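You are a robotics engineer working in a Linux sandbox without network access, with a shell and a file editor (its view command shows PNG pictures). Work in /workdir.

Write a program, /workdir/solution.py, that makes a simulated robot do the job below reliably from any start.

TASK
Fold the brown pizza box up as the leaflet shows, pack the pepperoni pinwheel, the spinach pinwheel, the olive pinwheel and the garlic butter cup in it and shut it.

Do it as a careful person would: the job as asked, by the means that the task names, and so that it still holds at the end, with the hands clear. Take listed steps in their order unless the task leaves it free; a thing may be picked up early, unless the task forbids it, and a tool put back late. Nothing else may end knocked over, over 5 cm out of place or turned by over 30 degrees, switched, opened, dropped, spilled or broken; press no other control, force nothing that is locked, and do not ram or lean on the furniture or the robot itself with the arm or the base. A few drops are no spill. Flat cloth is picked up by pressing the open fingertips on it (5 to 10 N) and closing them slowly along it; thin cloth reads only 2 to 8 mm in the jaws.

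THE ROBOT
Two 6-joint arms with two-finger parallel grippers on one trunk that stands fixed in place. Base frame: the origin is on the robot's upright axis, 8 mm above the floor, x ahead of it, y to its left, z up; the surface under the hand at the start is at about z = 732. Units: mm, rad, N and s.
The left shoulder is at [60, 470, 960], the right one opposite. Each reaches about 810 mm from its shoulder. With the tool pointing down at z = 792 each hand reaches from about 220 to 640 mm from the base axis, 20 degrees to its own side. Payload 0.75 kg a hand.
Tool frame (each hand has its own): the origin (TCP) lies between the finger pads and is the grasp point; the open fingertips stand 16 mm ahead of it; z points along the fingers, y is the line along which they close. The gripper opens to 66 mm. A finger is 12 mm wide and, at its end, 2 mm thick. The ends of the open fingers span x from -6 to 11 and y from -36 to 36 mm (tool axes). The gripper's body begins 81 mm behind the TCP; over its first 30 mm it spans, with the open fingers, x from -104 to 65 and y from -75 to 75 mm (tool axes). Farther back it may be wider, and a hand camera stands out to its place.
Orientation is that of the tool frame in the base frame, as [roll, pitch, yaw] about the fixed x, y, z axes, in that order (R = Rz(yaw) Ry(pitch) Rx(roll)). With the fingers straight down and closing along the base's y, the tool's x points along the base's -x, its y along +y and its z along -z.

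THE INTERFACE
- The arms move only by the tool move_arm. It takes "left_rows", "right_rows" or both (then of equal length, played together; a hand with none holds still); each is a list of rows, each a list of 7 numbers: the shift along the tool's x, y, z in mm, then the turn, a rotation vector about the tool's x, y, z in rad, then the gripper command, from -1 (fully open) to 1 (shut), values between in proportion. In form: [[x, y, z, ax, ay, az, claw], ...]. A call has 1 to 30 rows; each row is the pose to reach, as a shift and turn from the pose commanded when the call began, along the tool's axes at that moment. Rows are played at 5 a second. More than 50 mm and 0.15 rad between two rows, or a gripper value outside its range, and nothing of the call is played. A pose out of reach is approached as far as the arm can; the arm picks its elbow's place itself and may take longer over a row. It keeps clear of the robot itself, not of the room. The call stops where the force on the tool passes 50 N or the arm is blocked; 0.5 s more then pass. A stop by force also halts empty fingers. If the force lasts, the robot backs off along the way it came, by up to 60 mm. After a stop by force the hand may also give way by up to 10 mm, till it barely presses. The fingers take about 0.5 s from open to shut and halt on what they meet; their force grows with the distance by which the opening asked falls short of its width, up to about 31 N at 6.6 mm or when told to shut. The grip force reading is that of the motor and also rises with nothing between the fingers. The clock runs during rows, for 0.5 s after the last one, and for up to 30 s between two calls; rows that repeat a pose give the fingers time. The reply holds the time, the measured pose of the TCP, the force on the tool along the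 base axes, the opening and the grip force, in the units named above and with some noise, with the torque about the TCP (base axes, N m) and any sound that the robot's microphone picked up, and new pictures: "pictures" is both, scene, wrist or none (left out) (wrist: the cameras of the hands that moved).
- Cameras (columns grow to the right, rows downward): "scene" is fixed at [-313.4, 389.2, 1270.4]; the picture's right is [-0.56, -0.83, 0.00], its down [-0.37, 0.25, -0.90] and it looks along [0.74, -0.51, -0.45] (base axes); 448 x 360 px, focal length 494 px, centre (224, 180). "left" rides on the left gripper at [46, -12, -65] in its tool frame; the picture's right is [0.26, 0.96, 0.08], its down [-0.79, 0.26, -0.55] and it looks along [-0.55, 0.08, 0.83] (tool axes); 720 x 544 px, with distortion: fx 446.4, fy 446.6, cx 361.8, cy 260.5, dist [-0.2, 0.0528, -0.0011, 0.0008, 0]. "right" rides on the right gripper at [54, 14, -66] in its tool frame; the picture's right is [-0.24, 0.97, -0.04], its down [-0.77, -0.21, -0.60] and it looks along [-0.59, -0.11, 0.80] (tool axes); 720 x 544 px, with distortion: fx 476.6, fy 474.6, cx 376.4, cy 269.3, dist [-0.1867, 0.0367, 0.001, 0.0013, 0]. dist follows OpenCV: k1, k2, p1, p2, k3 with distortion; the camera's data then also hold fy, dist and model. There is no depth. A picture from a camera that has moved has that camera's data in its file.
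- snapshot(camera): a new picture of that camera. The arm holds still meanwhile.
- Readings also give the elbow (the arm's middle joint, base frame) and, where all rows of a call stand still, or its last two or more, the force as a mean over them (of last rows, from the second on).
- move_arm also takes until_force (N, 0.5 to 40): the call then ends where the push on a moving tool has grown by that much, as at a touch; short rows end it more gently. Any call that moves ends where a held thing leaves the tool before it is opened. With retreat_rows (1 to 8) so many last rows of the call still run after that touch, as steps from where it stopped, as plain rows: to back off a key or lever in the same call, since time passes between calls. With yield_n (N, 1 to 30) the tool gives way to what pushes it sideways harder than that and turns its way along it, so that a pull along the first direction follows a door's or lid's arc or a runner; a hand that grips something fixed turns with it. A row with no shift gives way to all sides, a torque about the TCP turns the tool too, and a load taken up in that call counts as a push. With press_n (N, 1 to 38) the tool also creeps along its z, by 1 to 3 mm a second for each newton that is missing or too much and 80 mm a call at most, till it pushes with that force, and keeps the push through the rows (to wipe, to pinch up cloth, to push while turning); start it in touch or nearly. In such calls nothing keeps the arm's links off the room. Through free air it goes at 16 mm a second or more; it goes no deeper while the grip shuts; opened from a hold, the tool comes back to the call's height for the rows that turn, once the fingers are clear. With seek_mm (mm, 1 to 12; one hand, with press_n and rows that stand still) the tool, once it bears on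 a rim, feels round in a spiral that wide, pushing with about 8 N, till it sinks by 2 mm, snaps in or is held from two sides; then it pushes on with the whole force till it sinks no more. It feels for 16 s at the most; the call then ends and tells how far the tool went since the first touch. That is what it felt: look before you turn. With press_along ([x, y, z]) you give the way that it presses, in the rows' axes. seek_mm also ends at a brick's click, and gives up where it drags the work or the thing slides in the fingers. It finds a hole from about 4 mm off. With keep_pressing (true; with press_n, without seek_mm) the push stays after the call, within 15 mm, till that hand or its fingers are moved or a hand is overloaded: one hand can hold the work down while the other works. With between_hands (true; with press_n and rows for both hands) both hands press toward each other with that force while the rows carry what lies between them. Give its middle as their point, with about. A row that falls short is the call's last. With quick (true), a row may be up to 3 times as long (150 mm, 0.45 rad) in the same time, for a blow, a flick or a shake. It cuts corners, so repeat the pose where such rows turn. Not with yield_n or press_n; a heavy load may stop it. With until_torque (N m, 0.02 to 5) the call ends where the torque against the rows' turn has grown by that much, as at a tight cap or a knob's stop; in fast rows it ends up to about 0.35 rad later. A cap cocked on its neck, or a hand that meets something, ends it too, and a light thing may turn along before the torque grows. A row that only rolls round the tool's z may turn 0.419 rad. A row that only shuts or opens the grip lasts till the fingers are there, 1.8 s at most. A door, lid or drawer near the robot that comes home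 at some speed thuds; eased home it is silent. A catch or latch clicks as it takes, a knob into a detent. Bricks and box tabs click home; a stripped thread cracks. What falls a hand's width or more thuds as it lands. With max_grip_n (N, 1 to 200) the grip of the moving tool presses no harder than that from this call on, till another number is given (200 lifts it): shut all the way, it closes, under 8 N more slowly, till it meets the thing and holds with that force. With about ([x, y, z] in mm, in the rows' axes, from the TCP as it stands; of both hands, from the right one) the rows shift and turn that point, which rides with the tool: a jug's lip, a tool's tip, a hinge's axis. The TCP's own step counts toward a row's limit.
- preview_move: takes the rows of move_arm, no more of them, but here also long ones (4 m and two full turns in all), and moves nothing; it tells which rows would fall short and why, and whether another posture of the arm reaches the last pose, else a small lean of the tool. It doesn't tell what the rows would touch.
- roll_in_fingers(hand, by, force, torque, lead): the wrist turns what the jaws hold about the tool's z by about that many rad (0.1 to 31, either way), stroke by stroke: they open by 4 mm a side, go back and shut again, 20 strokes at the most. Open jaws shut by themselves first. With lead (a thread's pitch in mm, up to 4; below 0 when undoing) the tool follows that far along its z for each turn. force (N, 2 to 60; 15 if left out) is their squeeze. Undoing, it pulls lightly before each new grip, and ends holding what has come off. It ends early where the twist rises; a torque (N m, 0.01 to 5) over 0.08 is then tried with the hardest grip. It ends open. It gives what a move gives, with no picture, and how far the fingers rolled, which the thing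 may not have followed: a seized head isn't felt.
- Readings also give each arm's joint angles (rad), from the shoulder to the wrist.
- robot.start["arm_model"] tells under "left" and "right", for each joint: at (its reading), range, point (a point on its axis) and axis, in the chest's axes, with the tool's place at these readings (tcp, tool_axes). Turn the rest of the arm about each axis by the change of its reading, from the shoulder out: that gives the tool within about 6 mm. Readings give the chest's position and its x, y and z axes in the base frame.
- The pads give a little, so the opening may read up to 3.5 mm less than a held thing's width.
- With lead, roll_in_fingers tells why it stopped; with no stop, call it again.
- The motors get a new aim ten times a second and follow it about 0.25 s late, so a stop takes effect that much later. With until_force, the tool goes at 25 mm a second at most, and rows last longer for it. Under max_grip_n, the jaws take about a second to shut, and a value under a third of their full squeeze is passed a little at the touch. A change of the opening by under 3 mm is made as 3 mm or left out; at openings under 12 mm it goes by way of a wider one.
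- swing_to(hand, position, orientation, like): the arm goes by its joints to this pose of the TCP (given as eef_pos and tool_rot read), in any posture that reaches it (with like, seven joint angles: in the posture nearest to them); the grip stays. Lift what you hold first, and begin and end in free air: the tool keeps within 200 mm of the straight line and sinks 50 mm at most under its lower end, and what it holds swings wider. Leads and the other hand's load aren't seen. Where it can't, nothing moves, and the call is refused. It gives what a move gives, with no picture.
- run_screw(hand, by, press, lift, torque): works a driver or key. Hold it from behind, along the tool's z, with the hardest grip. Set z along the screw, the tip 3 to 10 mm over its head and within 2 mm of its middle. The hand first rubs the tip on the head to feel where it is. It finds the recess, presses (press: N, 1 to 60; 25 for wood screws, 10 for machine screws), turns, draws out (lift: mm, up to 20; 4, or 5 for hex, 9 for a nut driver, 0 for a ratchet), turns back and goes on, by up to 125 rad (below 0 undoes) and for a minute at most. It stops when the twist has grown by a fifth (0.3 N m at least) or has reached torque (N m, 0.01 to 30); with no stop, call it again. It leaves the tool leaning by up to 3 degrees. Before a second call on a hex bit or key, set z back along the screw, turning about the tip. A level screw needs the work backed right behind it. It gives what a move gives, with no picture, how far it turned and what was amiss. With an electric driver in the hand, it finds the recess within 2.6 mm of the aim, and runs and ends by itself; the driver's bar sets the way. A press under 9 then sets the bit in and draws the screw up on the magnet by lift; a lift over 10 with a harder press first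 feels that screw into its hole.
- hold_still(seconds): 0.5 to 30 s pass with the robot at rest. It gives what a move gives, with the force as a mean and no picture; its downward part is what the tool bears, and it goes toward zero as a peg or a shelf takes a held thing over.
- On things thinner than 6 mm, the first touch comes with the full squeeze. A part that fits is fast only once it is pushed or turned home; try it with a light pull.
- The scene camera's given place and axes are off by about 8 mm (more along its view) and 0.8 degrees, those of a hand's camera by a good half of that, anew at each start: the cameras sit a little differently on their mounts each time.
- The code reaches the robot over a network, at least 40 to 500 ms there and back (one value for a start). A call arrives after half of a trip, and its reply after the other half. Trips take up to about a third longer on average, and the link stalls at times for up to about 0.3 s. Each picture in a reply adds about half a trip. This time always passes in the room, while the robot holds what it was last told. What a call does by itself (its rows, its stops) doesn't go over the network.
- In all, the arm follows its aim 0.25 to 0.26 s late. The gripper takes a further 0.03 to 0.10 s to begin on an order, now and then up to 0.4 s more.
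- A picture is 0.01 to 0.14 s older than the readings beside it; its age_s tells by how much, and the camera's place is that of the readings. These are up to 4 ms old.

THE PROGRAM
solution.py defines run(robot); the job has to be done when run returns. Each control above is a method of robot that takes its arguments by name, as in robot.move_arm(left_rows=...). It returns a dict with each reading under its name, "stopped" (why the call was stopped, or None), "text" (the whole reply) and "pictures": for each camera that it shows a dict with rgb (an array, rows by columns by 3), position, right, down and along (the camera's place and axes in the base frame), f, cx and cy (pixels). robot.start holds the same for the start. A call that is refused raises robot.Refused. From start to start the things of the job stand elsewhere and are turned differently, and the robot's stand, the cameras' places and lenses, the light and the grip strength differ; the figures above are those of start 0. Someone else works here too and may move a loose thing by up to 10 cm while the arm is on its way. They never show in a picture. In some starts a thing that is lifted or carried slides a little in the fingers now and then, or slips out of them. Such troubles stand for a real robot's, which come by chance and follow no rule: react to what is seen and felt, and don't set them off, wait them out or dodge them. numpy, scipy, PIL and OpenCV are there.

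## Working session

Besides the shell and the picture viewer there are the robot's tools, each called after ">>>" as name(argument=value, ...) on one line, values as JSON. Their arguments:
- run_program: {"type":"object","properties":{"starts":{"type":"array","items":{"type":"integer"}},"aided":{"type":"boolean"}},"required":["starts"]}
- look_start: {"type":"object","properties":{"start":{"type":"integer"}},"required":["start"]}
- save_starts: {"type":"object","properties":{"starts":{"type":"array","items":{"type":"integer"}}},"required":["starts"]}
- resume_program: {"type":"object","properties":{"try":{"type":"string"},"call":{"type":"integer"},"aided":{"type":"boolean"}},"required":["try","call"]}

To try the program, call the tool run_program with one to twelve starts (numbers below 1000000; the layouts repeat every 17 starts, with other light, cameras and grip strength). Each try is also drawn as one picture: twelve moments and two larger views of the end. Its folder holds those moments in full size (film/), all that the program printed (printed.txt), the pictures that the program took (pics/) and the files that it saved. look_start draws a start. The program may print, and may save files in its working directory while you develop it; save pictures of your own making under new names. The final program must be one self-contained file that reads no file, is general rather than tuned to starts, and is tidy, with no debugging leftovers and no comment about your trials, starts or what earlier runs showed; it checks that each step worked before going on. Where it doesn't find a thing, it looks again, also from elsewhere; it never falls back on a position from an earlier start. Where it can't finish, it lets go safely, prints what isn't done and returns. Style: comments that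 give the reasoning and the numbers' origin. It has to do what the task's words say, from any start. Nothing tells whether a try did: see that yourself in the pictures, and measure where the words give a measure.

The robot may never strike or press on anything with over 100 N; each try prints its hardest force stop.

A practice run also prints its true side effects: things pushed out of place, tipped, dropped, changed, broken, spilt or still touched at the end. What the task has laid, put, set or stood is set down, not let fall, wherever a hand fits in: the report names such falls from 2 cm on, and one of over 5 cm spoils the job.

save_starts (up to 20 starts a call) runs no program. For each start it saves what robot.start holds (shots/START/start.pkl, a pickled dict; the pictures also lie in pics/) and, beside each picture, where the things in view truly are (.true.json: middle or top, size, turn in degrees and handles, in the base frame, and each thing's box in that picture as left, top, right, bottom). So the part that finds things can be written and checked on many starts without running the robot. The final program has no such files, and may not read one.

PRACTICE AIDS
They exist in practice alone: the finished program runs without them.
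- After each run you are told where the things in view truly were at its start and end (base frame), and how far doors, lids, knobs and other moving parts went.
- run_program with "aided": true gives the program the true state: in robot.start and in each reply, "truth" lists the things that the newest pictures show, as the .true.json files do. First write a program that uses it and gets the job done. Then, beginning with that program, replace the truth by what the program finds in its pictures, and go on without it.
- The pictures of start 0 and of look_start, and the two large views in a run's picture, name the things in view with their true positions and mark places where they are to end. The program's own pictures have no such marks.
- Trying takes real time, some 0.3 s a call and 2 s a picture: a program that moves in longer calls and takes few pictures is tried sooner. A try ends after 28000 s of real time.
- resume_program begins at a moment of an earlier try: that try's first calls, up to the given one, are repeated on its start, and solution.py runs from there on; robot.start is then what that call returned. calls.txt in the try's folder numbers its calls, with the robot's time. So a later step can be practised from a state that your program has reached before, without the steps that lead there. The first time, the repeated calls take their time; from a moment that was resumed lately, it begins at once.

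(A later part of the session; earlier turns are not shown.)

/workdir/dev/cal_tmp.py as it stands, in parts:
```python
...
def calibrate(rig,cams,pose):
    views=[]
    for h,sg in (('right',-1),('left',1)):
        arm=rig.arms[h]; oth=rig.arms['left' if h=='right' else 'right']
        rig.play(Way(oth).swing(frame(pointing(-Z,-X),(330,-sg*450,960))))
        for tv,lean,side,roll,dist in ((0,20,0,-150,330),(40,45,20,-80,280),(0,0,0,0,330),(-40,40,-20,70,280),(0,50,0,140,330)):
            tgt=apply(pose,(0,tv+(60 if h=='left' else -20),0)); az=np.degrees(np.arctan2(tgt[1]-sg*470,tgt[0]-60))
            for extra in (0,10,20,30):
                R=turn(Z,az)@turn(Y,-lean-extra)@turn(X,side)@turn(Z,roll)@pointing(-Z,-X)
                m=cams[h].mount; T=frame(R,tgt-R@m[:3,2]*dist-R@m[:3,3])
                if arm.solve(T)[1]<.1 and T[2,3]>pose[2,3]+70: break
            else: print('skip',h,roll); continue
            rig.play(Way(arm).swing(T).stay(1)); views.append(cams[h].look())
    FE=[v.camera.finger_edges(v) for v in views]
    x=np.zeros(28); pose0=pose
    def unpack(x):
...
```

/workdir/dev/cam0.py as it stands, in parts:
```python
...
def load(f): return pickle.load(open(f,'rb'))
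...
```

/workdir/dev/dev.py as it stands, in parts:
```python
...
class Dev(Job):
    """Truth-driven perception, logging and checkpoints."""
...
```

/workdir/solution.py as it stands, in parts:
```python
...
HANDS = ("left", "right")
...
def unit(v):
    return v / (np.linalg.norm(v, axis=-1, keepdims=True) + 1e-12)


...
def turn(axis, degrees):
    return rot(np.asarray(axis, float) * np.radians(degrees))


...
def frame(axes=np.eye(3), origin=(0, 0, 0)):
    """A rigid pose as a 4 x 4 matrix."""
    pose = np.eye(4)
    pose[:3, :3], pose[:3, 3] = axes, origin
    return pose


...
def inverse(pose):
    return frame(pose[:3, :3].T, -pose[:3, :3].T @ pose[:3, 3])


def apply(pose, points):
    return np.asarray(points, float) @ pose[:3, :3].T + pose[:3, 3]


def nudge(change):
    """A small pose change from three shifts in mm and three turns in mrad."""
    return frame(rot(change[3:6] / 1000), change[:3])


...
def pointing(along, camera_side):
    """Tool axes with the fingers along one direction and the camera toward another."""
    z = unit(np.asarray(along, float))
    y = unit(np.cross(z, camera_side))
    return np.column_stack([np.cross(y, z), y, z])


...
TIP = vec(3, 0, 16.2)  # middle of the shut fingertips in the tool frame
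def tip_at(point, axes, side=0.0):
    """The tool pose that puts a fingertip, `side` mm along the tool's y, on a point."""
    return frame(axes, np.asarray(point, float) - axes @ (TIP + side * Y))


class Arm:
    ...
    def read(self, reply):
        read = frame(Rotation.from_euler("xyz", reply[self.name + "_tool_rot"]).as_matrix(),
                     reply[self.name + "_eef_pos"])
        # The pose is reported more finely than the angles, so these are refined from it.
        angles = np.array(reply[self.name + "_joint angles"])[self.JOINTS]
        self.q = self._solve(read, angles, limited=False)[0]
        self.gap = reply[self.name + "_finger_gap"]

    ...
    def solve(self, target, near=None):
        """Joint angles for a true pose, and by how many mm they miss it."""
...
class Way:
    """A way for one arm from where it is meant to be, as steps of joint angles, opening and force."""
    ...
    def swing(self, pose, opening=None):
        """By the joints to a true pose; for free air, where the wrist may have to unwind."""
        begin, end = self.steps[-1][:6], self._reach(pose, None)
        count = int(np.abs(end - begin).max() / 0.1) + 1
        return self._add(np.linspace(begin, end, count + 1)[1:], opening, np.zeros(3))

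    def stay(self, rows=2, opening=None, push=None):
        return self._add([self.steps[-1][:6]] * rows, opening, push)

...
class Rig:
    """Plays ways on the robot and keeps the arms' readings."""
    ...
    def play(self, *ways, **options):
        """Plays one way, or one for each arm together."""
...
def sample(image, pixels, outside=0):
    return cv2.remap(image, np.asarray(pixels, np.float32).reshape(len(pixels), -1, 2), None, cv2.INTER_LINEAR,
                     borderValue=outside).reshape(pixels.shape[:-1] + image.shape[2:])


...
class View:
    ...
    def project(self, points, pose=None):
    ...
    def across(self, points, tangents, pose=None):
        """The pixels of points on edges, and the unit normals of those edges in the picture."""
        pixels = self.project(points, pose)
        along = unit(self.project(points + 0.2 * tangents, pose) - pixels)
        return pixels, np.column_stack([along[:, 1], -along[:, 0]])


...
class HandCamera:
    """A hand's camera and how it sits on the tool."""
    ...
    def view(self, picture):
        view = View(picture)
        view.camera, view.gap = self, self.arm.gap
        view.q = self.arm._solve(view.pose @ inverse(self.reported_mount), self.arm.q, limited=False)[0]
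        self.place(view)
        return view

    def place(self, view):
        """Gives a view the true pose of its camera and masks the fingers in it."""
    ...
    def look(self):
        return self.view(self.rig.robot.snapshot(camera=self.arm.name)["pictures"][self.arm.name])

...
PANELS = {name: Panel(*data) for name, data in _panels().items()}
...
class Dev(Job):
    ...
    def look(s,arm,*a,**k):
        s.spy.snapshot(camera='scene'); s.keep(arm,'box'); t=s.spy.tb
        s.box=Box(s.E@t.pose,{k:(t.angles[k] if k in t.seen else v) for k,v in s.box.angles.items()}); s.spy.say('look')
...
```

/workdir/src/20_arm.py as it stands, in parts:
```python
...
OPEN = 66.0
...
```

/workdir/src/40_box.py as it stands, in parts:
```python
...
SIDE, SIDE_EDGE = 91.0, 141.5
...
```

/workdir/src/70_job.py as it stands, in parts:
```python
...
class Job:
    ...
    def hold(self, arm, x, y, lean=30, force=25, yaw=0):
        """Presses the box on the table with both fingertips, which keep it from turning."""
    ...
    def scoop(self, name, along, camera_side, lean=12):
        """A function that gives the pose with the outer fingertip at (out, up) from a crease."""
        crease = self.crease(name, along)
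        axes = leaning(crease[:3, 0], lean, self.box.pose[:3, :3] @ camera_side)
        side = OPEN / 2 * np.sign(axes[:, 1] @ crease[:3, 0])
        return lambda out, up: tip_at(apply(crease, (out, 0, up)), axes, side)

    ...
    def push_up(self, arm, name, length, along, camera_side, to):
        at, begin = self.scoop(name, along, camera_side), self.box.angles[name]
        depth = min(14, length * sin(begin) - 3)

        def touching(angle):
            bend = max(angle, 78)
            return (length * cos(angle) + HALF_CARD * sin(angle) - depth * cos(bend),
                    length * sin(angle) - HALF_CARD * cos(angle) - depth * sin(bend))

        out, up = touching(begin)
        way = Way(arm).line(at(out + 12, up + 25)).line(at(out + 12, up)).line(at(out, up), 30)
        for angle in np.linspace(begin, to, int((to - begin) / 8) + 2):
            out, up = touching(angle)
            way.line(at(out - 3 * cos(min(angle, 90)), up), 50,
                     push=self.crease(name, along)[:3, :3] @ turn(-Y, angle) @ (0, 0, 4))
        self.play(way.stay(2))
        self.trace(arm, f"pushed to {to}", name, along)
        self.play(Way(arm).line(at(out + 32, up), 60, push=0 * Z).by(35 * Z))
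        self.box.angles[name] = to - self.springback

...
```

View /workdir/runs/013_start7/film.png

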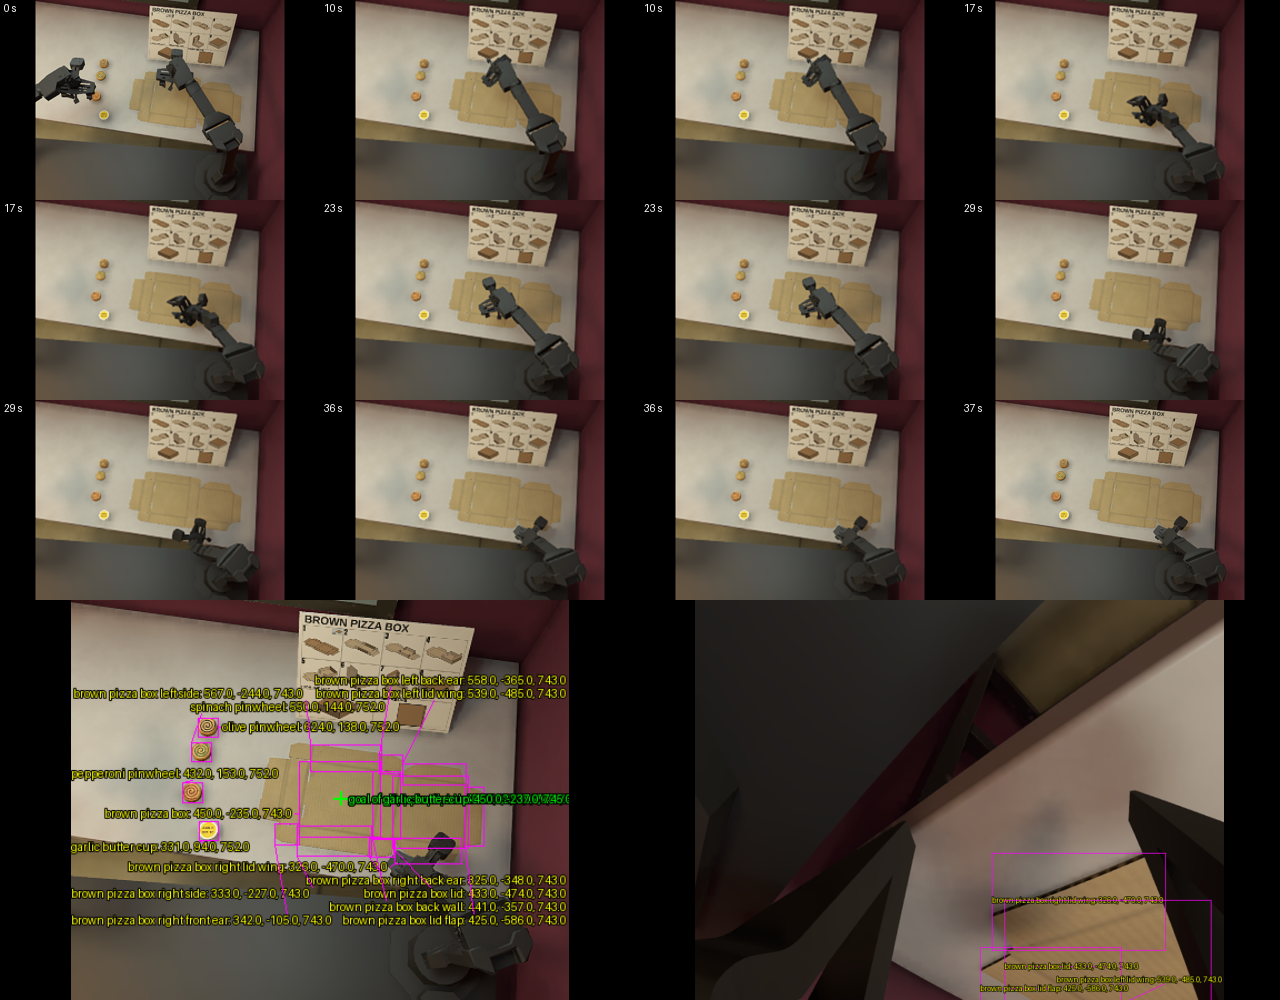

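```bash
cd /workdir && python3 - <<'E'
s=open('dev/cal_tmp.py').read()
a=s.index("    for h,sg in (('right',-1),('left',1)):"); b=s.index("    FE=[")
s=s[:a]+'''    for h,sg in (('right',-1),('left',1)):
        arm=rig.arms[h]; oth=rig.arms['left' if h=='right' else 'right']
        rig.play(Way(oth).swing(frame(pointing(-Z,-X),(330,-sg*450,960))))
        for T in survey_poses(cams[h],pose):
            rig.play(Way(arm).swing(T).stay(1)); views.append(cams[h].look())
'''+s[b:]
s+='''
def looking_at(camera,wrist,target,roll):
    mount,eye=camera.mount,wrist
    for _ in range(6):
        along=unit(target-eye)
        back=(camera.arm.points[0]-wrist)*(1,1,0)-300*Z
        axes=turn(along,roll)@pointing(along,back)@pointing(mount[:3,2],X).T
        pose=frame(axes,wrist+200*axes[:,2]); eye=apply(pose,mount[:3,3])
    return pose
def survey_poses(camera,pose):
    sh=camera.arm.points[0]*(1,1,0)
    target=apply(pose,(0,np.clip(apply(inverse(pose),sh)[1]/5,-20,100),0))
    out=(target-sh)*(1,1,0); d=np.linalg.norm(out)
    for roll,short,aside,height in ((-145,120,0,1180),(-75,40,-10,1090),(0,-60,0,1150),(0,200,0,1090),(75,40,10,1090),(145,200,0,1090)):
        wrist=sh+turn(Z,aside)@unit(out)*np.clip(min(d,640)-short,230,520)+height*Z
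        wrist[0]=min(wrist[0],470)
        T=looking_at(camera,wrist,target,roll)
        if camera.arm.solve(T)[1]<.1: yield T
'''
open('dev/cal_tmp.py','w').write(s)
E
./mk calibrate,clear_table,fetch_box,raise_far_side,raise_near_side; cat > /tmp/t.py <<'E'
import sys,pickle
exec(open('/workdir/solution.py').read())
# predicted fingertip uncertainty of the calibration
for s,c in((7,(450,-235,743,-4)),(14,(431,-347,740,2)),(11,(291,-163,740,2)),(5,(326,-90,740,2))):
    st=pickle.load(open(f'shots/{s}/start.pkl','rb')); 
    class R: start=st
    rig=Rig(R); pose=frame(turn(Z,c[3]),c[:3]); V=[]
    P=[];N=[]
    for pn in PANELS.values():
        for i in pn.cuts:
            n=max(1,int(np.linalg.norm(pn.sides[i])/25))
            for f in (np.arange(n)+.5)/n: P.append(pn.corners[i]+pn.sides[i]*f); N.append(unit(pn.sides[i]))
    P=np.array(P);N=np.array(N)
    for i,h in enumerate(HANDS):
        arm=rig.arms[h]; cam=HandCamera(rig,arm)
        for T in survey_poses(cam,pose):
            q=arm.solve(T)[0]; v=cam.view(st['pictures'][h]); v.q=q; cam.place(v)
            uv,n=v.across(apply(pose,P),N@pose[:3,:3].T); ok=sample(v.blind,uv,1)==0
            V.append((i,cam,v,P[ok],n[ok]))
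            if s in(14,11): print(s,h,T[:3,3].round(),q.round(2).tolist(),ok.sum())
    def res(x):
        return np.concatenate([(v.project(apply(pose@nudge(np.r_[x[24:27],0,0,x[27]]),p),cam.arm.pose(v.q+x[12*i:12*i+6]/1000)@cam.mount@nudge(x[12*i+6:12*i+12]))*n).sum(1) for i,cam,v,p,n in V]+[v.project(np.array([TIP+33*Y,TIP-33*Y]),cam.mount@nudge(x[12*i+6:12*i+12])).ravel()/2 for i,cam,v,p,n in V])
    J=np.array([(res(e*.01)-res(e*0))/.01 for e in np.eye(28)]).T/.6
    sig=np.r_[np.tile([8,6,6,25,25,50,3.5,3.5,3.5,6,6,6],2),50,50,50,100]; C=np.linalg.inv(J.T@J+np.diag(sig**-2.))
    for i,h in enumerate(HANDS):
        arm=rig.arms[h]; q=arm.solve(tip_at((400,50,740),pointing(-Z,Y*(2*i-1))))[0]
        f=lambda x:apply(arm.pose(q+x[12*i:12*i+6]/1000),TIP)-x[24:27]
        G=np.array([(f(e*.01)-f(e*0))/.01 for e in np.eye(28)]).T; print(s,h,'sigma',np.sqrt(np.diag(G@C@G.T)),sum(k[0]==i for k in V))
E
python3 /tmp/t.py
```

```text
7 left sigma [0.1 0.1 0.2] 6
7 right sigma [0.3 0.1 0.3] 6
14 left [ 355. -154. 1076.] [1.1, 0.61, 0.94, 0.2, 0.58, 2.47] 60
14 left [ 226. -152.  934.] [1.27, 0.65, 1.16, 0.2, 0.67, 1.16] 48
14 left [289. -38. 955.] [1.1, 0.61, 1.03, 0.15, 1.32, -0.0] 50
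14 left [270.   1. 906.] [1.1, 0.39, 1.62, 0.2, 0.77, -0.12] 51
14 left [425.  -2. 905.] [0.92, 0.65, 1.17, -0.04, 0.93, -1.15] 75
14 left [ 400.  -33. 1000.] [1.1, 0.39, 1.62, -1.38, 0.38, -1.09] 62
14 right [ 427. -415. 1015.] [0.27, -0.27, 2.13, -0.34, 0.75, -2.42] 40
14 right [ 416. -455.  891.] [0.1, 0.11, 2.03, -0.12, 0.96, -1.51] 41
14 right [ 387. -357.  968.] [0.28, 0.27, 1.58, 0.09, 1.71, 0.11] 47
14 right [ 300. -387.  892.] [0.27, -0.24, 2.44, 0.11, 0.83, -0.01] 43
14 right [ 401. -289.  895.] [0.44, 0.11, 2.03, 0.12, 0.8, 1.66] 39
14 right [ 405. -358.  940.] [0.27, -0.24, 2.44, 0.34, 0.24, 2.34] 40
14 left sigma [0.1 0.2 0.2] 6
14 right sigma [0.4 0.1 0.3] 6
11 left [ 280.  -71. 1023.] [1.17, 0.36, 1.34, 0.07, 0.77, 2.6] 44
11 left [186. -94. 899.] [1.34, 0.65, 1.17, 0.03, 1.03, 1.61] 32
11 left [218.  13. 957.] [1.17, 0.61, 1.03, 0.17, 1.69, 0.1] 44
11 left [194.  75. 896.] [1.17, 0.21, 1.89, 0.21, 0.87, -0.08] 48
11 left [343.  40. 890.] [0.99, 0.65, 1.17, -0.01, 1.35, -1.44] 51
11 left [314.  29. 947.] [1.17, 0.21, 1.89, -0.8, 0.44, -1.8] 67
11 right [ 316. -230. 1013.] [0.89, -0.32, 2.18, -0.35, 0.78, -2.43] 53
11 right [ 324. -265.  891.] [0.72, 0.06, 2.09, -0.11, 0.96, -1.49] 34
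11 right [ 255. -188.  972.] [0.89, 0.28, 1.57, 0.13, 1.74, 0.15] 44
11 right [ 200. -263.  892.] [0.89, -0.24, 2.44, 0.14, 0.85, 0.0] 31
11 right [ 228. -136.  896.] [1.07, 0.07, 2.09, 0.11, 0.76, 1.68] 33
11 right [ 275. -188.  934.] [0.89, -0.24, 2.44, 0.19, 0.27, 2.49] 37
11 left sigma [0.1 0.1 0.2] 6
11 right sigma [0.2 0.2 0.4] 6
5 left sigma [0.1 0.1 0.2] 6
5 right sigma [0.1 0.2 0.3] 6
```

>>> run_program(starts=[7,16], aided=true)

```text
start 7: the program ran to its end; ended at 118 s after 48 calls; force stops 0; side effects: pinwheel broken; pinwheel broken; pinwheel is still touched; picture: runs/014_start7/film.png
truly, at the start (base frame, mm): brown pizza box middle [450.0, -235.0, 743.0], turned 176.0 degrees; pepperoni pinwheel middle [432.0, 153.0, 752.0], turned 10.0 degrees; brown pizza box inside top [450.0, -237.0, 745.0], turned 176.0 degrees; spinach pinwheel middle [550.0, 144.0, 752.0], turned 178.0 degrees; olive pinwheel middle [624.0, 138.0, 752.0], turned 91.0 degrees; garlic butter cup middle [331.0, 94.0, 752.0], turned -84.0 degrees; brown pizza box right side middle [333.0, -227.0, 743.0], turned to 0.0 degrees (shut 90.0, open 0.0); brown pizza box back wall middle [441.0, -357.0, 743.0], turned to -0.0 degrees (shut 90.0, open 0.0); brown pizza box front wall middle [459.0, -113.0, 743.0], turned to -0.0 degrees (shut 90.0, open 0.0); brown pizza box left side middle [567.0, -244.0, 743.0], turned to 0.0 degrees (shut 90.0, open 0.0); brown pizza box right back ear middle [325.0, -348.0, 743.0], turned to 0.0 degrees (shut 90.0, open 0.0); brown pizza box right front ear middle [342.0, -105.0, 743.0], turned to -0.0 degrees (shut 90.0, open 0.0); brown pizza box wall top middle [461.0, -85.0, 743.0], turned to -0.0 degrees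 (shut 90.0, open 0.0); brown pizza box left back ear middle [558.0, -365.0, 743.0], turned to 0.0 degrees (shut 90.0, open 0.0); brown pizza box inner wall middle [463.0, -56.0, 743.0], turned to 0.0 degrees (shut 90.0, open 0.0); brown pizza box left front ear middle [576.0, -122.0, 743.0], turned to -0.0 degrees (shut 90.0, open 0.0)
truly, at the end (base frame, mm): brown pizza box middle [450.0, -235.0, 743.0], turned 176.0 degrees; pepperoni pinwheel middle [564.0, 372.0, 752.0], turned 38.0 degrees; brown pizza box inside top [450.0, -237.0, 745.0], turned 176.0 degrees; olive pinwheel middle [625.0, 138.0, 752.0], turned 91.0 degrees; garlic butter cup middle [331.0, 94.0, 752.0], turned -84.0 degrees; brown pizza box right back ear middle [325.0, -348.0, 743.0], turned to 0.0 degrees (shut 90.0, open 0.0); brown pizza box back wall middle [441.0, -357.0, 743.0], turned to -0.0 degrees (shut 90.0, open 0.0); brown pizza box right side middle [333.0, -227.0, 743.0], turned to 0.0 degrees (shut 90.0, open 0.0); brown pizza box right lid wing middle [326.0, -470.0, 743.0], turned to 0.0 degrees (shut 90.0, open 0.0); brown pizza box lid middle [433.0, -474.0, 743.0], turned to 0.0 degrees (shut 90.0, open 0.0); brown pizza box inner wall middle [463.0, -56.0, 743.0], turned to 0.0 degrees (shut 90.0, open 0.0); brown pizza box left front ear middle [576.0, -122.0, 743.0], turned to -0.0 degrees (shut 90.0, open 0.0); brown pizza box wall top middle [461.0, -85.0, 743.0], turned to -0.0 degrees (shut 90.0, open 0.0); brown pizza box left back ear middle [558.0, -365.0, 743.0], turned to 0.0 degrees (shut 90.0, open 0.0); brown pizza box right front ear middle [342.0, -105.0, 743.0], turned to -0.0 degrees (shut 90.0, open 0.0); brown pizza box left side middle [567.0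, -244.0, 743.0], turned to 0.0 degrees (shut 90.0, open 0.0)
truly, parts that move: brown pizza box right side turns from 90 (shut) to 0 (open) degrees: 0 at the start, 0 to 0 on the way, 0 at the end; brown pizza box back wall turns from 90 (shut) to 0 (open) degrees: -0 at the start, -0 to -0 on the way, -0 at the end; brown pizza box front wall turns from 90 (shut) to 0 (open) degrees: -0 at the start, -0 to -0 on the way, -0 at the end; brown pizza box left side turns from 90 (shut) to 0 (open) degrees: 0 at the start, 0 to 0 on the way, 0 at the end; brown pizza box right back ear turns from 90 (shut) to 0 (open) degrees: 0 at the start, 0 to 0 on the way, 0 at the end; brown pizza box right front ear turns from 90 (shut) to 0 (open) degrees: -0 at the start, -0 to -0 on the way, -0 at the end; brown pizza box wall top turns from 90 (shut) to 0 (open) degrees: -0 at the start, -0 to -0 on the way, -0 at the end; brown pizza box left back ear turns from 90 (shut) to 0 (open) degrees: 0 at the start, 0 to 0 on the way, 0 at the end

start 16: the program ran to its end; ended at 276 s after 119 calls; force stops 0; side effects: side order is still touched; picture: runs/014_start16/film.png
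truly, at the start (base frame, mm): brown pizza box middle [320.0, -168.0, 750.0], turned -178.0 degrees; pepperoni pinwheel middle [511.0, 148.0, 759.0], turned -9.0 degrees; brown pizza box inside top [320.0, -170.0, 751.0], turned -178.0 degrees; spinach pinwheel middle [319.0, 66.0, 759.0], turned -29.0 degrees; olive pinwheel middle [441.0, 13.0, 759.0], turned -143.0 degrees; garlic butter cup middle [423.0, 157.0, 759.0], turned 50.0 degrees; brown pizza box inner wall middle [314.0, 12.0, 750.0], turned to 0.0 degrees (shut 90.0, open 0.0); brown pizza box wall top middle [315.0, -17.0, 750.0], turned to -0.0 degrees (shut 90.0, open 0.0); brown pizza box front wall middle [316.0, -46.0, 750.0], turned to -0.0 degrees (shut 90.0, open 0.0); brown pizza box left front ear middle [433.0, -41.0, 750.0], turned to -0.0 degrees (shut 90.0, open 0.0); brown pizza box right front ear middle [199.0, -50.0, 750.0], turned to -0.0 degrees (shut 90.0, open 0.0); brown pizza box right side middle [203.0, -172.0, 750.0], turned to 0.0 degrees (shut 90.0, open 0.0); brown pizza box left side middle [437.0, -164.0, 750.0], turned to 0.0 degrees (shut 90.0, open 0.0); brown pizza box back wall middle [325.0, -290.0, 750.0], turned to -0.0 degrees (shut 90.0, open 0.0); brown pizza box right back ear middle [208.0, -294.0, 750.0], turned to 0.0 degrees (shut 90.0, open 0.0); brown pizza box left back ear middle [442.0, -285.0, 750.0], turned to 0.0 degrees (shut 90.0, open 0.0)
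truly, at the end (base frame, mm): brown pizza box middle [371.0, 54.0, 750.0], turned 177.0 degrees; pepperoni pinwheel middle [461.0, 371.0, 759.0], turned 12.0 degrees; brown pizza box inside top [371.0, 52.0, 751.0], turned 177.0 degrees; spinach pinwheel middle [293.0, 371.0, 759.0], turned 5.0 degrees; olive pinwheel middle [561.0, 280.0, 759.0], turned -114.0 degrees; garlic butter cup middle [553.0, 369.0, 759.0], turned 79.0 degrees; brown pizza box right side middle [254.0, 61.0, 750.0], turned to 0.1 degrees (shut 90.0, open 0.0); brown pizza box left side middle [471.0, 48.0, 774.0], turned to 70.0 degrees (shut 90.0, open 0.0); brown pizza box right front ear middle [261.0, 183.0, 750.0], turned to -0.0 degrees (shut 90.0, open 0.0); brown pizza box back wall middle [364.0, -68.0, 750.0], turned to 0.0 degrees (shut 90.0, open 0.0); brown pizza box front wall middle [378.0, 176.0, 750.0], turned to 0.0 degrees (shut 90.0, open 0.0); brown pizza box right back ear middle [247.0, -61.0, 750.0], turned to 0.1 degrees (shut 90.0, open 0.0); brown pizza box left front ear middle [478.0, 170.0, 774.0], turned to 0.0 degrees (shut 90.0, open 0.0); brown pizza box wall top middle [380.0, 205.0, 750.0], turned to -0.0 degrees (shut 90.0, open 0.0); brown pizza box inner wall middle [381.0, 233.0, 750.0], turned to -0.0 degrees (shut 90.0, open 0.0); brown pizza box lid middle [357.0, -185.0, 750.0], turned to -0.0 degrees (shut 90.0, open 0.0)
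truly, parts that move: brown pizza box inner wall turns from 90 (shut) to 0 (open) degrees: 0 at the start, 0 to 0 on the way, -0 at the end; brown pizza box wall top turns from 90 (shut) to 0 (open) degrees: -0 at the start, -0 to -0 on the way, -0 at the end; brown pizza box front wall turns from 90 (shut) to 0 (open) degrees: -0 at the start, -0 to -0 on the way, 0 at the end; brown pizza box left front ear turns from 90 (shut) to 0 (open) degrees: -0 at the start, -0 to -0 on the way, 0 at the end; brown pizza box right front ear turns from 90 (shut) to 0 (open) degrees: -0 at the start, -0 to -0 on the way, -0 at the end; brown pizza box right side turns from 90 (shut) to 0 (open) degrees: 0 at the start, 0 to 0.1 on the way, 0.1 at the end; brown pizza box left side turns from 90 (shut) to 0 (open) degrees: 0 at the start, 0 to 127.3 on the way, 70 at the end; brown pizza box back wall turns from 90 (shut) to 0 (open) degrees: -0 at the start, -0 to -0 on the way, 0 at the end
```

```bash
cd /workdir && ./pr | grep -v -E '^(CAL|POSE|left_|right_|chest)' | cut -c1-200
```

```text
== runs/014_start16
STEP calibrate call 2
cal med 0.32 [-27.1 -4.2 -6.3 66.3 -26.5 53.5 -2.7 -2.3 4. -2.1 9.8 -2.1] [-1.3 -0.4 -3.2 14.1 -61.7 15.7 -1. -0.4 -0.3 5.9 -3.2 1.9] [12.4 0.1 1.8 4.9] [191, 126, 171, 102, 117, 117, 157, 81, 171, 17
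STEP clear_table call 31
[36 86s] grip 50.5 3.1 | 320 -168 750 yaw 2 
[37 90s] placed 50.5 | 320 -168 750 yaw 2 
[42 100s] grip 44.5 5.4 | 320 -168 750 yaw 2 
[43 104s] placed 44.5 | 320 -168 750 yaw 2 
[48 115s] grip 44.4 5.4 | 320 -168 750 yaw 2 
[49 120s] placed 45.1 | 320 -168 750 yaw 2 
[54 133s] grip 44.0 5.4 | 321 -167 750 yaw 2 
[55 137s] placed 44.0 | 320 -168 750 yaw 2 
STEP fetch_box call 58
[62 156s] look | 320 -168 750 yaw 2 
[65 161s] look | 340 47 750 yaw -1 
STEP raise_far_side call 66
[71 178s] look | 338 49 750 yaw -1 
[72 182s] edge tip [51.1 1.5 -0.7] aim [50.5 0. -2. ] F [23. -6. 3.] gap 66.0 | 338 49 750 yaw -1 
[73 185s] prised tip [34.4 1.3 36.8] aim [34.5 0. 36.8] F [19. -4. 4.] gap 66.0 | 338 49 750 yaw -0 fS=48
[76 186s] look | 338 49 750 yaw -0 fS=20
[77 191s] pushed to 70 tip [14.2 -0.2 35.2] aim [14.7 0. 33.2] F [11. -7. -4.] gap 66.0 | 338 49 750 yaw -0 fS=72
[80 192s] look | 338 49 750 yaw -0 fS=35
[81 197s] pushed to 90 tip [1.6 0.2 36.9] aim [1.5 0. 36.5] F [12. -6. -3.] gap 66.0 | 338 49 750 yaw -0 fS=90
[84 199s] look | 338 49 750 yaw -0 fS=45
[85 204s] pushed to 100 tip [-5. -0.4 37.1] aim [-4.9 0. 36.2] F [12. -7. -2.] gap 66.0 | 338 49 750 yaw -0 fS=100
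[88 206s] look | 338 49 750 yaw -0 fS=50
[89 211s] pushed to 106 tip [-7.5 0.1 36.9] aim [-8.6 0. 35.5] F [11. -5. -3.] gap 66.0 | 338 49 750 yaw -0 fS=104
[92 212s] look | 338 49 750 yaw -0 fS=54
[93 218s] pushed to 112 tip [-12.5 -1.1 34.2] aim [-12.3 0. 34.4] F [11. -8. -2.] gap 66.0 | 338 49 750 yaw -0 fS=112
[96 219s] look | 338 49 750 yaw -0 fS=59
[97 224s] pushed to 118 tip [-16.2 -1. 33.5] aim [-15.8 0. 32.9] F [12. -7. -3.] gap 66.0 | 338 49 750 yaw -0 fS=118
[100 226s] look | 338 49 750 yaw -0 fS=63
[101 231s] pushed to 124 tip [-18.1 -0.4 31.2] aim [-19.2 0. 31.1] F [10. -7. -2.] gap 66.0 | 338 49 750 yaw -0 fS=122
[104 233s] look | 338 49 750 yaw -0 fS=67
[105 238s] pushed to 130 tip [-21.3 -1.5 30.1] aim [-22.3 0. 28.9] F [10. -6. -3.] gap 66.0 | 338 49 750 yaw -0 fS=127
[108 240s] look | 338 49 750 yaw -0 fS=70
STEP raise_near_side call 111
[118 273s] look | 371 54 750 yaw -3 fS=70
 # 119 ["left hand out of reach, approached as far as the arm can: row 7 (row 7: the arm would meet the robot's body; short by 8.0 mm and 0.0 rad)"]
_side
 self.prise_up(self.left, name, length, along, -Y)
 ~~~~~~~~~~~~~^^^^^^^^^^^^^^^^^^^^^^^^^^^^^^^^^^^^
 File "solution.py", line 642, in prise_up
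 self.play(way)
 ~~~~~~~~~^^^^^
 File "solution.py", line 298, in play
 raise Failed(self.reply["text"])
<run_path>.Failed: clock: 276.3
left hand out of reach, approached as far as the arm can: row 7 (row 7: the arm would meet the robot's body; short by 8.0 mm and 0.0 rad)
left joints allow a turn about the tool's z of: [5.76, -0.175]
== runs/014_start7
STEP calibrate call 2
cal med 0.23 [-17. -2.7 -2.8 51.4 15.2 -25. 3.5 0.5 -11.9 4. -1.9 -5.2] [-7.5 5.2 -11.9 36.9 21. 9.6 -5.2 -4.7 -5.3 0.4 2.4 -4.6] [-1.8 1.6 1.8 0.1] [202, 156, 209, 190, 129, 143, 193, 149, 163, 162, 
STEP clear_table call 31
[36 86s] grip 45.5 2.5 | 450 -235 743 yaw -4 
[37 90s] placed 45.2 | 450 -235 743 yaw -4 
[42 101s] grip 42.9 8.0 | 450 -235 743 yaw -4 
[43 105s] placed 42.9 | 450 -235 743 yaw -4 
[48 118s] grip 41.9 8.7 | 450 -235 743 yaw -4 
Traceback (most recent call last):
 File "solution.py", line 851, in run
 print('STEP',st,'call',j.spy.n+BASE); getattr(j,st)()
 ~~~~~~~~~~~~~^^
 File "solution.py", line 592, in clear_table
 self.carry(self.left, point, spot)
 ~~~~~~~~~~^^^^^^^^^^^^^^^^^^^^^^^^
 File "solution.py", line 577, in carry
 self.play(Way(arm).by(height * Z, 60).line(shift(height * Z) @ place, 150).line(place, 40))
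 ~~~~~~~~~~~~~~~~~~~~~~~~~~~~~~~~^^^^^^^^^^^^^^^^^^^^^^^^^^^^^^^^
 File "solution.py", line 214, in line
 q = self._reach(frame(begin[:3, :3] @ rot(spin * part), begin[:3, 3] + move * part), q)
 File "solution.py", line 203, in _reach
 raise Failed(f"the {self.arm.name} hand cannot reach {pose[:3, 3].round()}")
<run_path>.Failed: the left hand cannot reach [434. 274. 789.]
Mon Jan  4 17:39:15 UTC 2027
```

```bash
cd /workdir
cat > dev/exp.py <<'E'
def over(s):
    s.hold(s.right,-50,0)
    name='far side'; L=SIDE_EDGE-SIDE
    s.play(Way(s.left).swing(s.scoop(name, 75, -Y)(L, 90), OPEN)); s.look(s.left)
    tr=s.trace
    s.trace=lambda *a:(s.spy.hold_still(seconds=20),tr(*a))
    s.push_up(s.left,name,L,75,-Y,128); s.look(s.left); s.spy.hold_still(seconds=15); s.look(s.left)
    s.trace=tr
    for to in (145,158,170,182):
        s.push_up(s.left,name,L,75,-Y,to); s.look(s.left)
Dev.over=over
E
./mk over 014_start16 raise_far_side && ./mock
```

```text
resume runs/014_start16 111
over
seconds 42.4
```

>>> resume_program(try="runs/014_start16", call=111, aided=true)

```text
start 16: the program ran to its end; ended at 346 s after 32 calls; force stops 0; side effects: side order is still touched; side order left side is still touched; picture: runs/015_start16/film.png
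truly, at the start (base frame, mm): brown pizza box middle [320.0, -168.0, 750.0], turned -178.0 degrees; pepperoni pinwheel middle [511.0, 148.0, 759.0], turned -9.0 degrees; brown pizza box inside top [320.0, -170.0, 751.0], turned -178.0 degrees; spinach pinwheel middle [319.0, 66.0, 759.0], turned -29.0 degrees; olive pinwheel middle [441.0, 13.0, 759.0], turned -143.0 degrees; garlic butter cup middle [423.0, 157.0, 759.0], turned 50.0 degrees; brown pizza box inner wall middle [314.0, 12.0, 750.0], turned to 0.0 degrees (shut 90.0, open 0.0); brown pizza box wall top middle [315.0, -17.0, 750.0], turned to -0.0 degrees (shut 90.0, open 0.0); brown pizza box front wall middle [316.0, -46.0, 750.0], turned to -0.0 degrees (shut 90.0, open 0.0); brown pizza box left front ear middle [433.0, -41.0, 750.0], turned to -0.0 degrees (shut 90.0, open 0.0); brown pizza box right front ear middle [199.0, -50.0, 750.0], turned to -0.0 degrees (shut 90.0, open 0.0); brown pizza box right side middle [203.0, -172.0, 750.0], turned to 0.0 degrees (shut 90.0, open 0.0); brown pizza box left side middle [437.0, -164.0, 750.0], turned to 0.0 degrees (shut 90.0, open 0.0); brown pizza box back wall middle [325.0, -290.0, 750.0], turned to -0.0 degrees (shut 90.0, open 0.0); brown pizza box right back ear middle [208.0, -294.0, 750.0], turned to 0.0 degrees (shut 90.0, open 0.0); brown pizza box left back ear middle [442.0, -285.0, 750.0], turned to 0.0 degrees (shut 90.0, open 0.0)
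truly, at the end (base frame, mm): brown pizza box middle [338.0, 50.0, 750.0], turned 180.0 degrees; pepperoni pinwheel middle [461.0, 371.0, 759.0], turned 12.0 degrees; brown pizza box inside top [338.0, 48.0, 751.0], turned 180.0 degrees; spinach pinwheel middle [293.0, 371.0, 759.0], turned 5.0 degrees; olive pinwheel middle [561.0, 280.0, 759.0], turned -114.0 degrees; garlic butter cup middle [553.0, 369.0, 759.0], turned 79.0 degrees; brown pizza box left front ear middle [443.0, 167.0, 777.0], turned to -33.1 degrees (shut 90.0, open 0.0); brown pizza box right side middle [221.0, 50.0, 750.0], turned to 0.1 degrees (shut 90.0, open 0.0); brown pizza box left side middle [426.0, 49.0, 775.0], turned to 97.4 degrees (shut 90.0, open 0.0); brown pizza box front wall middle [338.0, 172.0, 750.0], turned to 0.0 degrees (shut 90.0, open 0.0); brown pizza box wall top middle [339.0, 201.0, 750.0], turned to -0.0 degrees (shut 90.0, open 0.0); brown pizza box back wall middle [338.0, -72.0, 750.0], turned to 0.0 degrees (shut 90.0, open 0.0); brown pizza box right back ear middle [221.0, -71.0, 750.0], turned to 0.0 degrees (shut 90.0, open 0.0); brown pizza box inner wall middle [339.0, 229.0, 750.0], turned to -0.0 degrees (shut 90.0, open 0.0); brown pizza box right front ear middle [221.0, 173.0, 750.0], turned to 0.0 degrees (shut 90.0, open 0.0); brown pizza box left back ear middle [441.0, -68.0, 777.0], turned to -33.1 degrees (shut 90.0, open 0.0)
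truly, parts that move: brown pizza box inner wall turns from 90 (shut) to 0 (open) degrees: 0 at the start, 0 to 0 on the way, -0 at the end; brown pizza box wall top turns from 90 (shut) to 0 (open) degrees: -0 at the start, -0 to -0 on the way, -0 at the end; brown pizza box front wall turns from 90 (shut) to 0 (open) degrees: -0 at the start, -0 to -0 on the way, 0 at the end; brown pizza box left front ear turns from 90 (shut) to 0 (open) degrees: -0 at the start, -42.7 to -0 on the way, -33.1 at the end; brown pizza box right front ear turns from 90 (shut) to 0 (open) degrees: -0 at the start, -0 to -0 on the way, 0 at the end; brown pizza box right side turns from 90 (shut) to 0 (open) degrees: 0 at the start, 0 to 0.1 on the way, 0.1 at the end; brown pizza box left side turns from 90 (shut) to 0 (open) degrees: 0 at the start, 0 to 151.1 on the way, 97.4 at the end; brown pizza box back wall turns from 90 (shut) to 0 (open) degrees: -0 at the start, -0 to -0 on the way, 0 at the end
```

```bash
cd /workdir && sed -i "s/| grep -v '^ \*\$'/| grep -v -E '^( *\$|CAL|POSE|left_|right_|chest)'/" pr && ./pr . 200
```

```text
== runs/015_start16
STEP over call 113
[7 270s] look | 338 49 750 yaw -0 fS=70
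[9 295s] pushed to 128 tip [-19.8 -0.4 30.6] aim [-21.3 0. 29.7] F [11. -6. -1.] gap 66.0 | 338 50 750 yaw -0 fS=125
[12 297s] look | 338 50 750 yaw -0 fS=74
[15 314s] look | 338 50 750 yaw -0 fS=74
[16 319s] pushed to 145 tip [-26.1 -1.6 27.4] aim [-29.1 0. 22.2] F [12. -8. -0.] gap 66.0 | 338 50 750 yaw -0 fS=135 fFE=-2 fBE=-2
[19 321s] look | 338 50 750 yaw -0 fS=77 fFE=-1 fBE=-1
[20 326s] pushed to 158 tip [-27.5 -0.3 24.4] aim [-33.3 0. 15.1] F [5. 0. 14.] gap 65.9 | 338 50 750 yaw -0 fS=140 fFE=-11 fBE=-11
[23 328s] look | 338 50 750 yaw -0 fS=80 fFE=-1 fBE=-1
[24 334s] pushed to 170 tip [-30.7 -1.7 22.5] aim [-36.2 0. 7.9] F [1. 2. 21.] gap 65.0 | 338 50 750 yaw -0 fS=146 fFE=-24 fBE=-24
[27 336s] look | 338 50 750 yaw -0 fS=95 fFE=-9 fBE=-9
[28 342s] pushed to 182 tip [-32.3 -0.5 19.6] aim [-37.4 0. 0.4] F [-5. 6. 25.] gap 64.3 | 338 50 750 yaw -0 fS=151 fFE=-43 fBE=-43
[31 343s] look | 338 50 750 yaw -0 fS=97 fFE=-33 fBE=-33
[32 346s] END | 338 50 750 yaw -0 fS=97 fFE=-33 fBE=-33
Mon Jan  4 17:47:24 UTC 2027
```

```bash
cd /workdir && ls runs/015_start16 runs/015_start16/film runs/015_start16/pics | tr '\n' ' '; cat > sheet <<'E'
#!/usr/bin/env python3
"""./sheet cols width files... -> v/sheet.png (files: png/jpg or v*.pkl; name@x0,y0,x1,y1 crops)"""
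import sys,pickle,cv2,numpy as np
c,w=int(sys.argv[1]),int(sys.argv[2]); I=[]
for f in sys.argv[3:]:
    f,_,cr=f.partition('@')
    im=pickle.load(open(f,'rb'))['pic']['rgb'][...,::-1] if f.endswith('pkl') else cv2.imread(f)
    if cr: a=list(map(int,cr.split(','))); im=im[a[1]:a[3],a[0]:a[2]]
    im=cv2.resize(im,(w,w*3//4),interpolation=cv2.INTER_AREA); cv2.putText(im,f.split('/')[-1][:14],(3,12),0,.4,(0,255,255)); I.append(im)
I+=[I[0]*0]*(-len(I)%c); cv2.imwrite('/workdir/v/sheet.png',np.vstack([np.hstack(I[i:i+c]) for i in range(0,len(I),c)]))
E
chmod +x sheet; ./sheet 2 500 $(ls runs/015_start16/v*.pkl | tail -2) $(ls runs/015_start16/pics/*scene.png | tail -2)
```

```text
runs/015_start16: after_over.pkl calls.txt film film.png pics printed.txt solution.py v0118_box.pkl v0123_box.pkl v0126_box.pkl v0130_box.pkl v0134_box.pkl v0138_box.pkl v0142_box.pkl  runs/015_start16/film: 00_0s.png 01_22s.png 02_55s.png 03_77s.png 04_104s.png 05_127s.png 06_173s.png 07_204s.png 08_265s.png 09_298s.png 10_328s.png 11_346s.png  runs/015_start16/pics: 140_left.json 140_left.png 141_right.json 141_right.png 146_scene.json 146_scene.png 147_left.json 147_left.png 152_scene.json 152_scene.png 153_left.json 153_left.png 156_scene.json 156_scene.png 157_left.json 157_left.png 160_scene.json 160_scene.png 161_left.json 161_left.png 164_scene.json 164_scene.png 165_left.json 165_left.png 168_scene.json 168_scene.png 169_left.json 169_left.png 172_scene.json 172_scene.png 173_left.json 173_left.png 
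```

View /workdir/v/sheet.png

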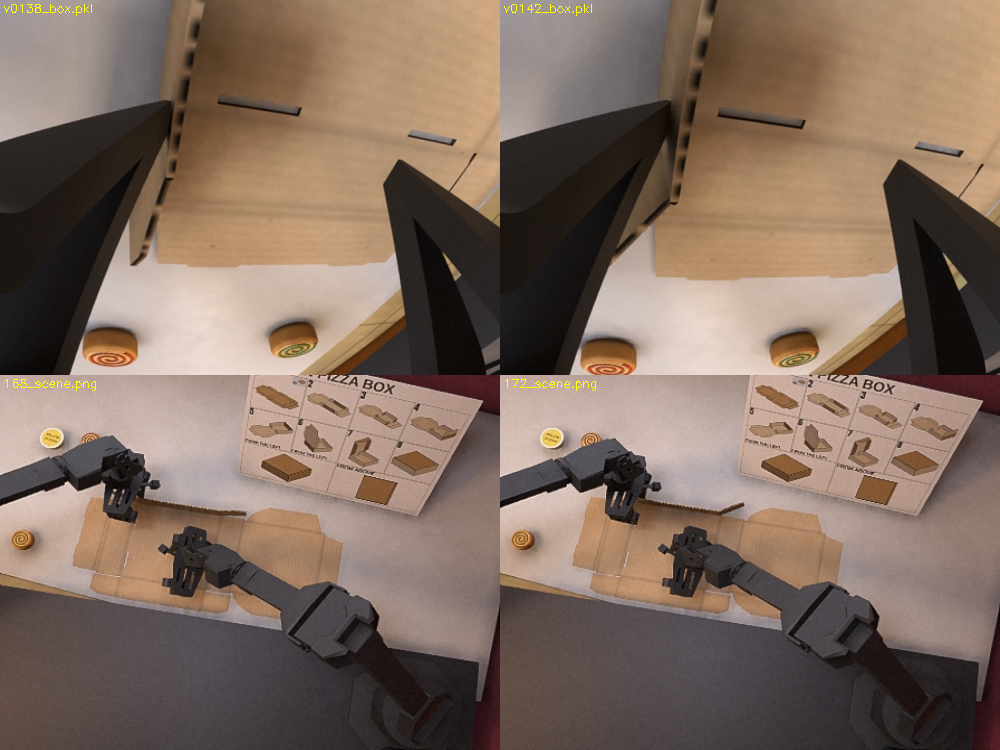

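```bash
cd /workdir && sed -i 's/self.play(Way(arm).line(at(out + 32, up), 60, push=0 \* Z).by(35 \* Z))/self.play(Way(arm).line(at(out + 25, 45), 60, push=0 * Z).line(at(out + 40, 75)))/' src/70_job.py && cat > dev/exp.py <<'E'
def over(s):
    s.hold(s.right,-50,0)
    name='far side'; L=SIDE_EDGE-SIDE
    s.play(Way(s.left).swing(s.scoop(name, 75, -Y)(L, 90), OPEN)); s.look(s.left)
    tr=s.trace
    for T in (0,0,0,1,1,3):
        s.trace=lambda *a:([s.spy.hold_still(seconds=30) for _ in range(T)],tr(*a))
        s.push_up(s.left,name,L,75,-Y,140); s.look(s.left)
Dev.over=over
E
./mk over 014_start16 raise_far_side && ./mock
```

```text
resume runs/014_start16 111
over
seconds 47.8
```

>>> resume_program(try="runs/014_start16", call=111, aided=true)

```text
start 16: the program ran to its end; ended at 467 s after 37 calls; force stops 0; side effects: side order is still touched; picture: runs/016_start16/film.png
truly, at the start (base frame, mm): brown pizza box middle [320.0, -168.0, 750.0], turned -178.0 degrees; pepperoni pinwheel middle [511.0, 148.0, 759.0], turned -9.0 degrees; brown pizza box inside top [320.0, -170.0, 751.0], turned -178.0 degrees; spinach pinwheel middle [319.0, 66.0, 759.0], turned -29.0 degrees; olive pinwheel middle [441.0, 13.0, 759.0], turned -143.0 degrees; garlic butter cup middle [423.0, 157.0, 759.0], turned 50.0 degrees; brown pizza box inner wall middle [314.0, 12.0, 750.0], turned to 0.0 degrees (shut 90.0, open 0.0); brown pizza box wall top middle [315.0, -17.0, 750.0], turned to -0.0 degrees (shut 90.0, open 0.0); brown pizza box front wall middle [316.0, -46.0, 750.0], turned to -0.0 degrees (shut 90.0, open 0.0); brown pizza box left front ear middle [433.0, -41.0, 750.0], turned to -0.0 degrees (shut 90.0, open 0.0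); brown pizza box right front ear middle [199.0, -50.0, 750.0], turned to -0.0 degrees (shut 90.0, open 0.0); brown pizza box right side middle [203.0, -172.0, 750.0], turned to 0.0 degrees (shut 90.0, open 0.0); brown pizza box left side middle [437.0, -164.0, 750.0], turned to 0.0 degrees (shut 90.0, open 0.0); brown pizza box back wall middle [325.0, -290.0, 750.0], turned to -0.0 degrees (shut 90.0, open 0.0); brown pizza box right back ear middle [208.0, -294.0, 750.0], turned to 0.0 degrees (shut 90.0, open 0.0); brown pizza box left back ear middle [442.0, -285.0, 750.0], turned to 0.0 degrees (shut 90.0, open 0.0)
truly, at the end (base frame, mm): brown pizza box middle [337.0, 49.0, 750.0], turned 180.0 degrees; pepperoni pinwheel middle [461.0, 371.0, 759.0], turned 12.0 degrees; brown pizza box inside top [337.0, 48.0, 751.0], turned 180.0 degrees; spinach pinwheel middle [293.0, 371.0, 759.0], turned 5.0 degrees; garlic butter cup middle [553.0, 369.0, 759.0], turned 79.0 degrees; brown pizza box right side middle [220.0, 50.0, 750.0], turned to 0.1 degrees (shut 90.0, open 0.0); brown pizza box left front ear middle [434.0, 172.0, 775.0], turned to -1.1 degrees (shut 90.0, open 0.0); brown pizza box left side middle [433.0, 49.0, 775.0], turned to 80.2 degrees (shut 90.0, open 0.0); brown pizza box back wall middle [337.0, -73.0, 750.0], turned to 0.0 degrees (shut 90.0, open 0.0); brown pizza box front wall middle [338.0, 172.0, 750.0], turned to 0.0 degrees (shut 90.0, open 0.0); brown pizza box right back ear middle [220.0, -72.0, 750.0], turned to 0.0 degrees (shut 90.0, open 0.0); brown pizza box wall top middle [338.0, 201.0, 750.0], turned to 0.0 degrees (shut 90.0, open 0.0); brown pizza box right front ear middle [221.0, 172.0, 750.0], turned to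 -0.0 degrees (shut 90.0, open 0.0); brown pizza box inner wall middle [338.0, 229.0, 750.0], turned to -0.0 degrees (shut 90.0, open 0.0); brown pizza box left back ear middle [433.0, -73.0, 775.0], turned to -1.1 degrees (shut 90.0, open 0.0); brown pizza box lid middle [337.0, -190.0, 750.0], turned to -0.0 degrees (shut 90.0, open 0.0)
truly, parts that move: brown pizza box inner wall turns from 90 (shut) to 0 (open) degrees: 0 at the start, 0 to 0 on the way, -0 at the end; brown pizza box wall top turns from 90 (shut) to 0 (open) degrees: -0 at the start, -0 to -0 on the way, 0 at the end; brown pizza box front wall turns from 90 (shut) to 0 (open) degrees: -0 at the start, -0 to -0 on the way, 0 at the end; brown pizza box left front ear turns from 90 (shut) to 0 (open) degrees: -0 at the start, -1.1 to -0 on the way, -1.1 at the end; brown pizza box right front ear turns from 90 (shut) to 0 (open) degrees: -0 at the start, -0 to -0 on the way, -0 at the end; brown pizza box right side turns from 90 (shut) to 0 (open) degrees: 0 at the start, 0 to 0.1 on the way, 0.1 at the end; brown pizza box left side turns from 90 (shut) to 0 (open) degrees: 0 at the start, 0 to 134.8 on the way, 80.2 at the end; brown pizza box back wall turns from 90 (shut) to 0 (open) degrees: -0 at the start, -0 to -0 on the way, 0 at the end
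```

```bash
cd /workdir && ./pr . 200
```

```text
== runs/016_start16
STEP over call 113
[7 270s] look | 338 49 750 yaw -0 fS=70
[8 275s] pushed to 140 tip [-25. -0.4 27.4] aim [-27. 0. 24.6] F [10. -7. -0.] gap 66.0 | 338 49 750 yaw -0 fS=134
[11 277s] look | 338 49 750 yaw -0 fS=74
[12 282s] pushed to 140 tip [-25.5 -1.3 27.4] aim [-27. 0. 24.6] F [12. -8. -2.] gap 66.0 | 338 49 750 yaw -0 fS=134
[15 284s] look | 338 49 750 yaw -0 fS=76
[16 288s] pushed to 140 tip [-24.9 -0.2 26.8] aim [-27. 0. 24.6] F [9. -5. 1.] gap 66.0 | 338 49 750 yaw -0 fS=134
[19 290s] look | 338 49 750 yaw -0 fS=78
[21 326s] pushed to 140 tip [-25.7 -1.3 27.7] aim [-27. 0. 24.6] F [9. -6. 1.] gap 66.0 | 338 49 750 yaw -0 fS=135 fFE=-1 fBE=-1
[24 328s] look | 338 49 750 yaw -0 fS=80 fFE=-1 fBE=-1
[26 364s] pushed to 140 tip [-25.3 -0.9 27.4] aim [-27. 0. 24.6] F [7. -3. -2.] gap 66.0 | 338 49 750 yaw -0 fS=135 fFE=-1 fBE=-1
[29 365s] look | 338 49 750 yaw -0 fS=80 fFE=-1 fBE=-1
[33 463s] pushed to 140 tip [-24.7 -0.8 27.4] aim [-27. 0. 24.6] F [11. -7. -1.] gap 66.0 | 337 49 750 yaw -0 fS=135 fFE=-1 fBE=-1
[36 464s] look | 337 49 750 yaw -0 fS=80 fFE=-1 fBE=-1
[37 466s] END | 337 49 750 yaw -0 fS=80 fFE=-1 fBE=-1
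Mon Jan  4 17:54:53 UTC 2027
```

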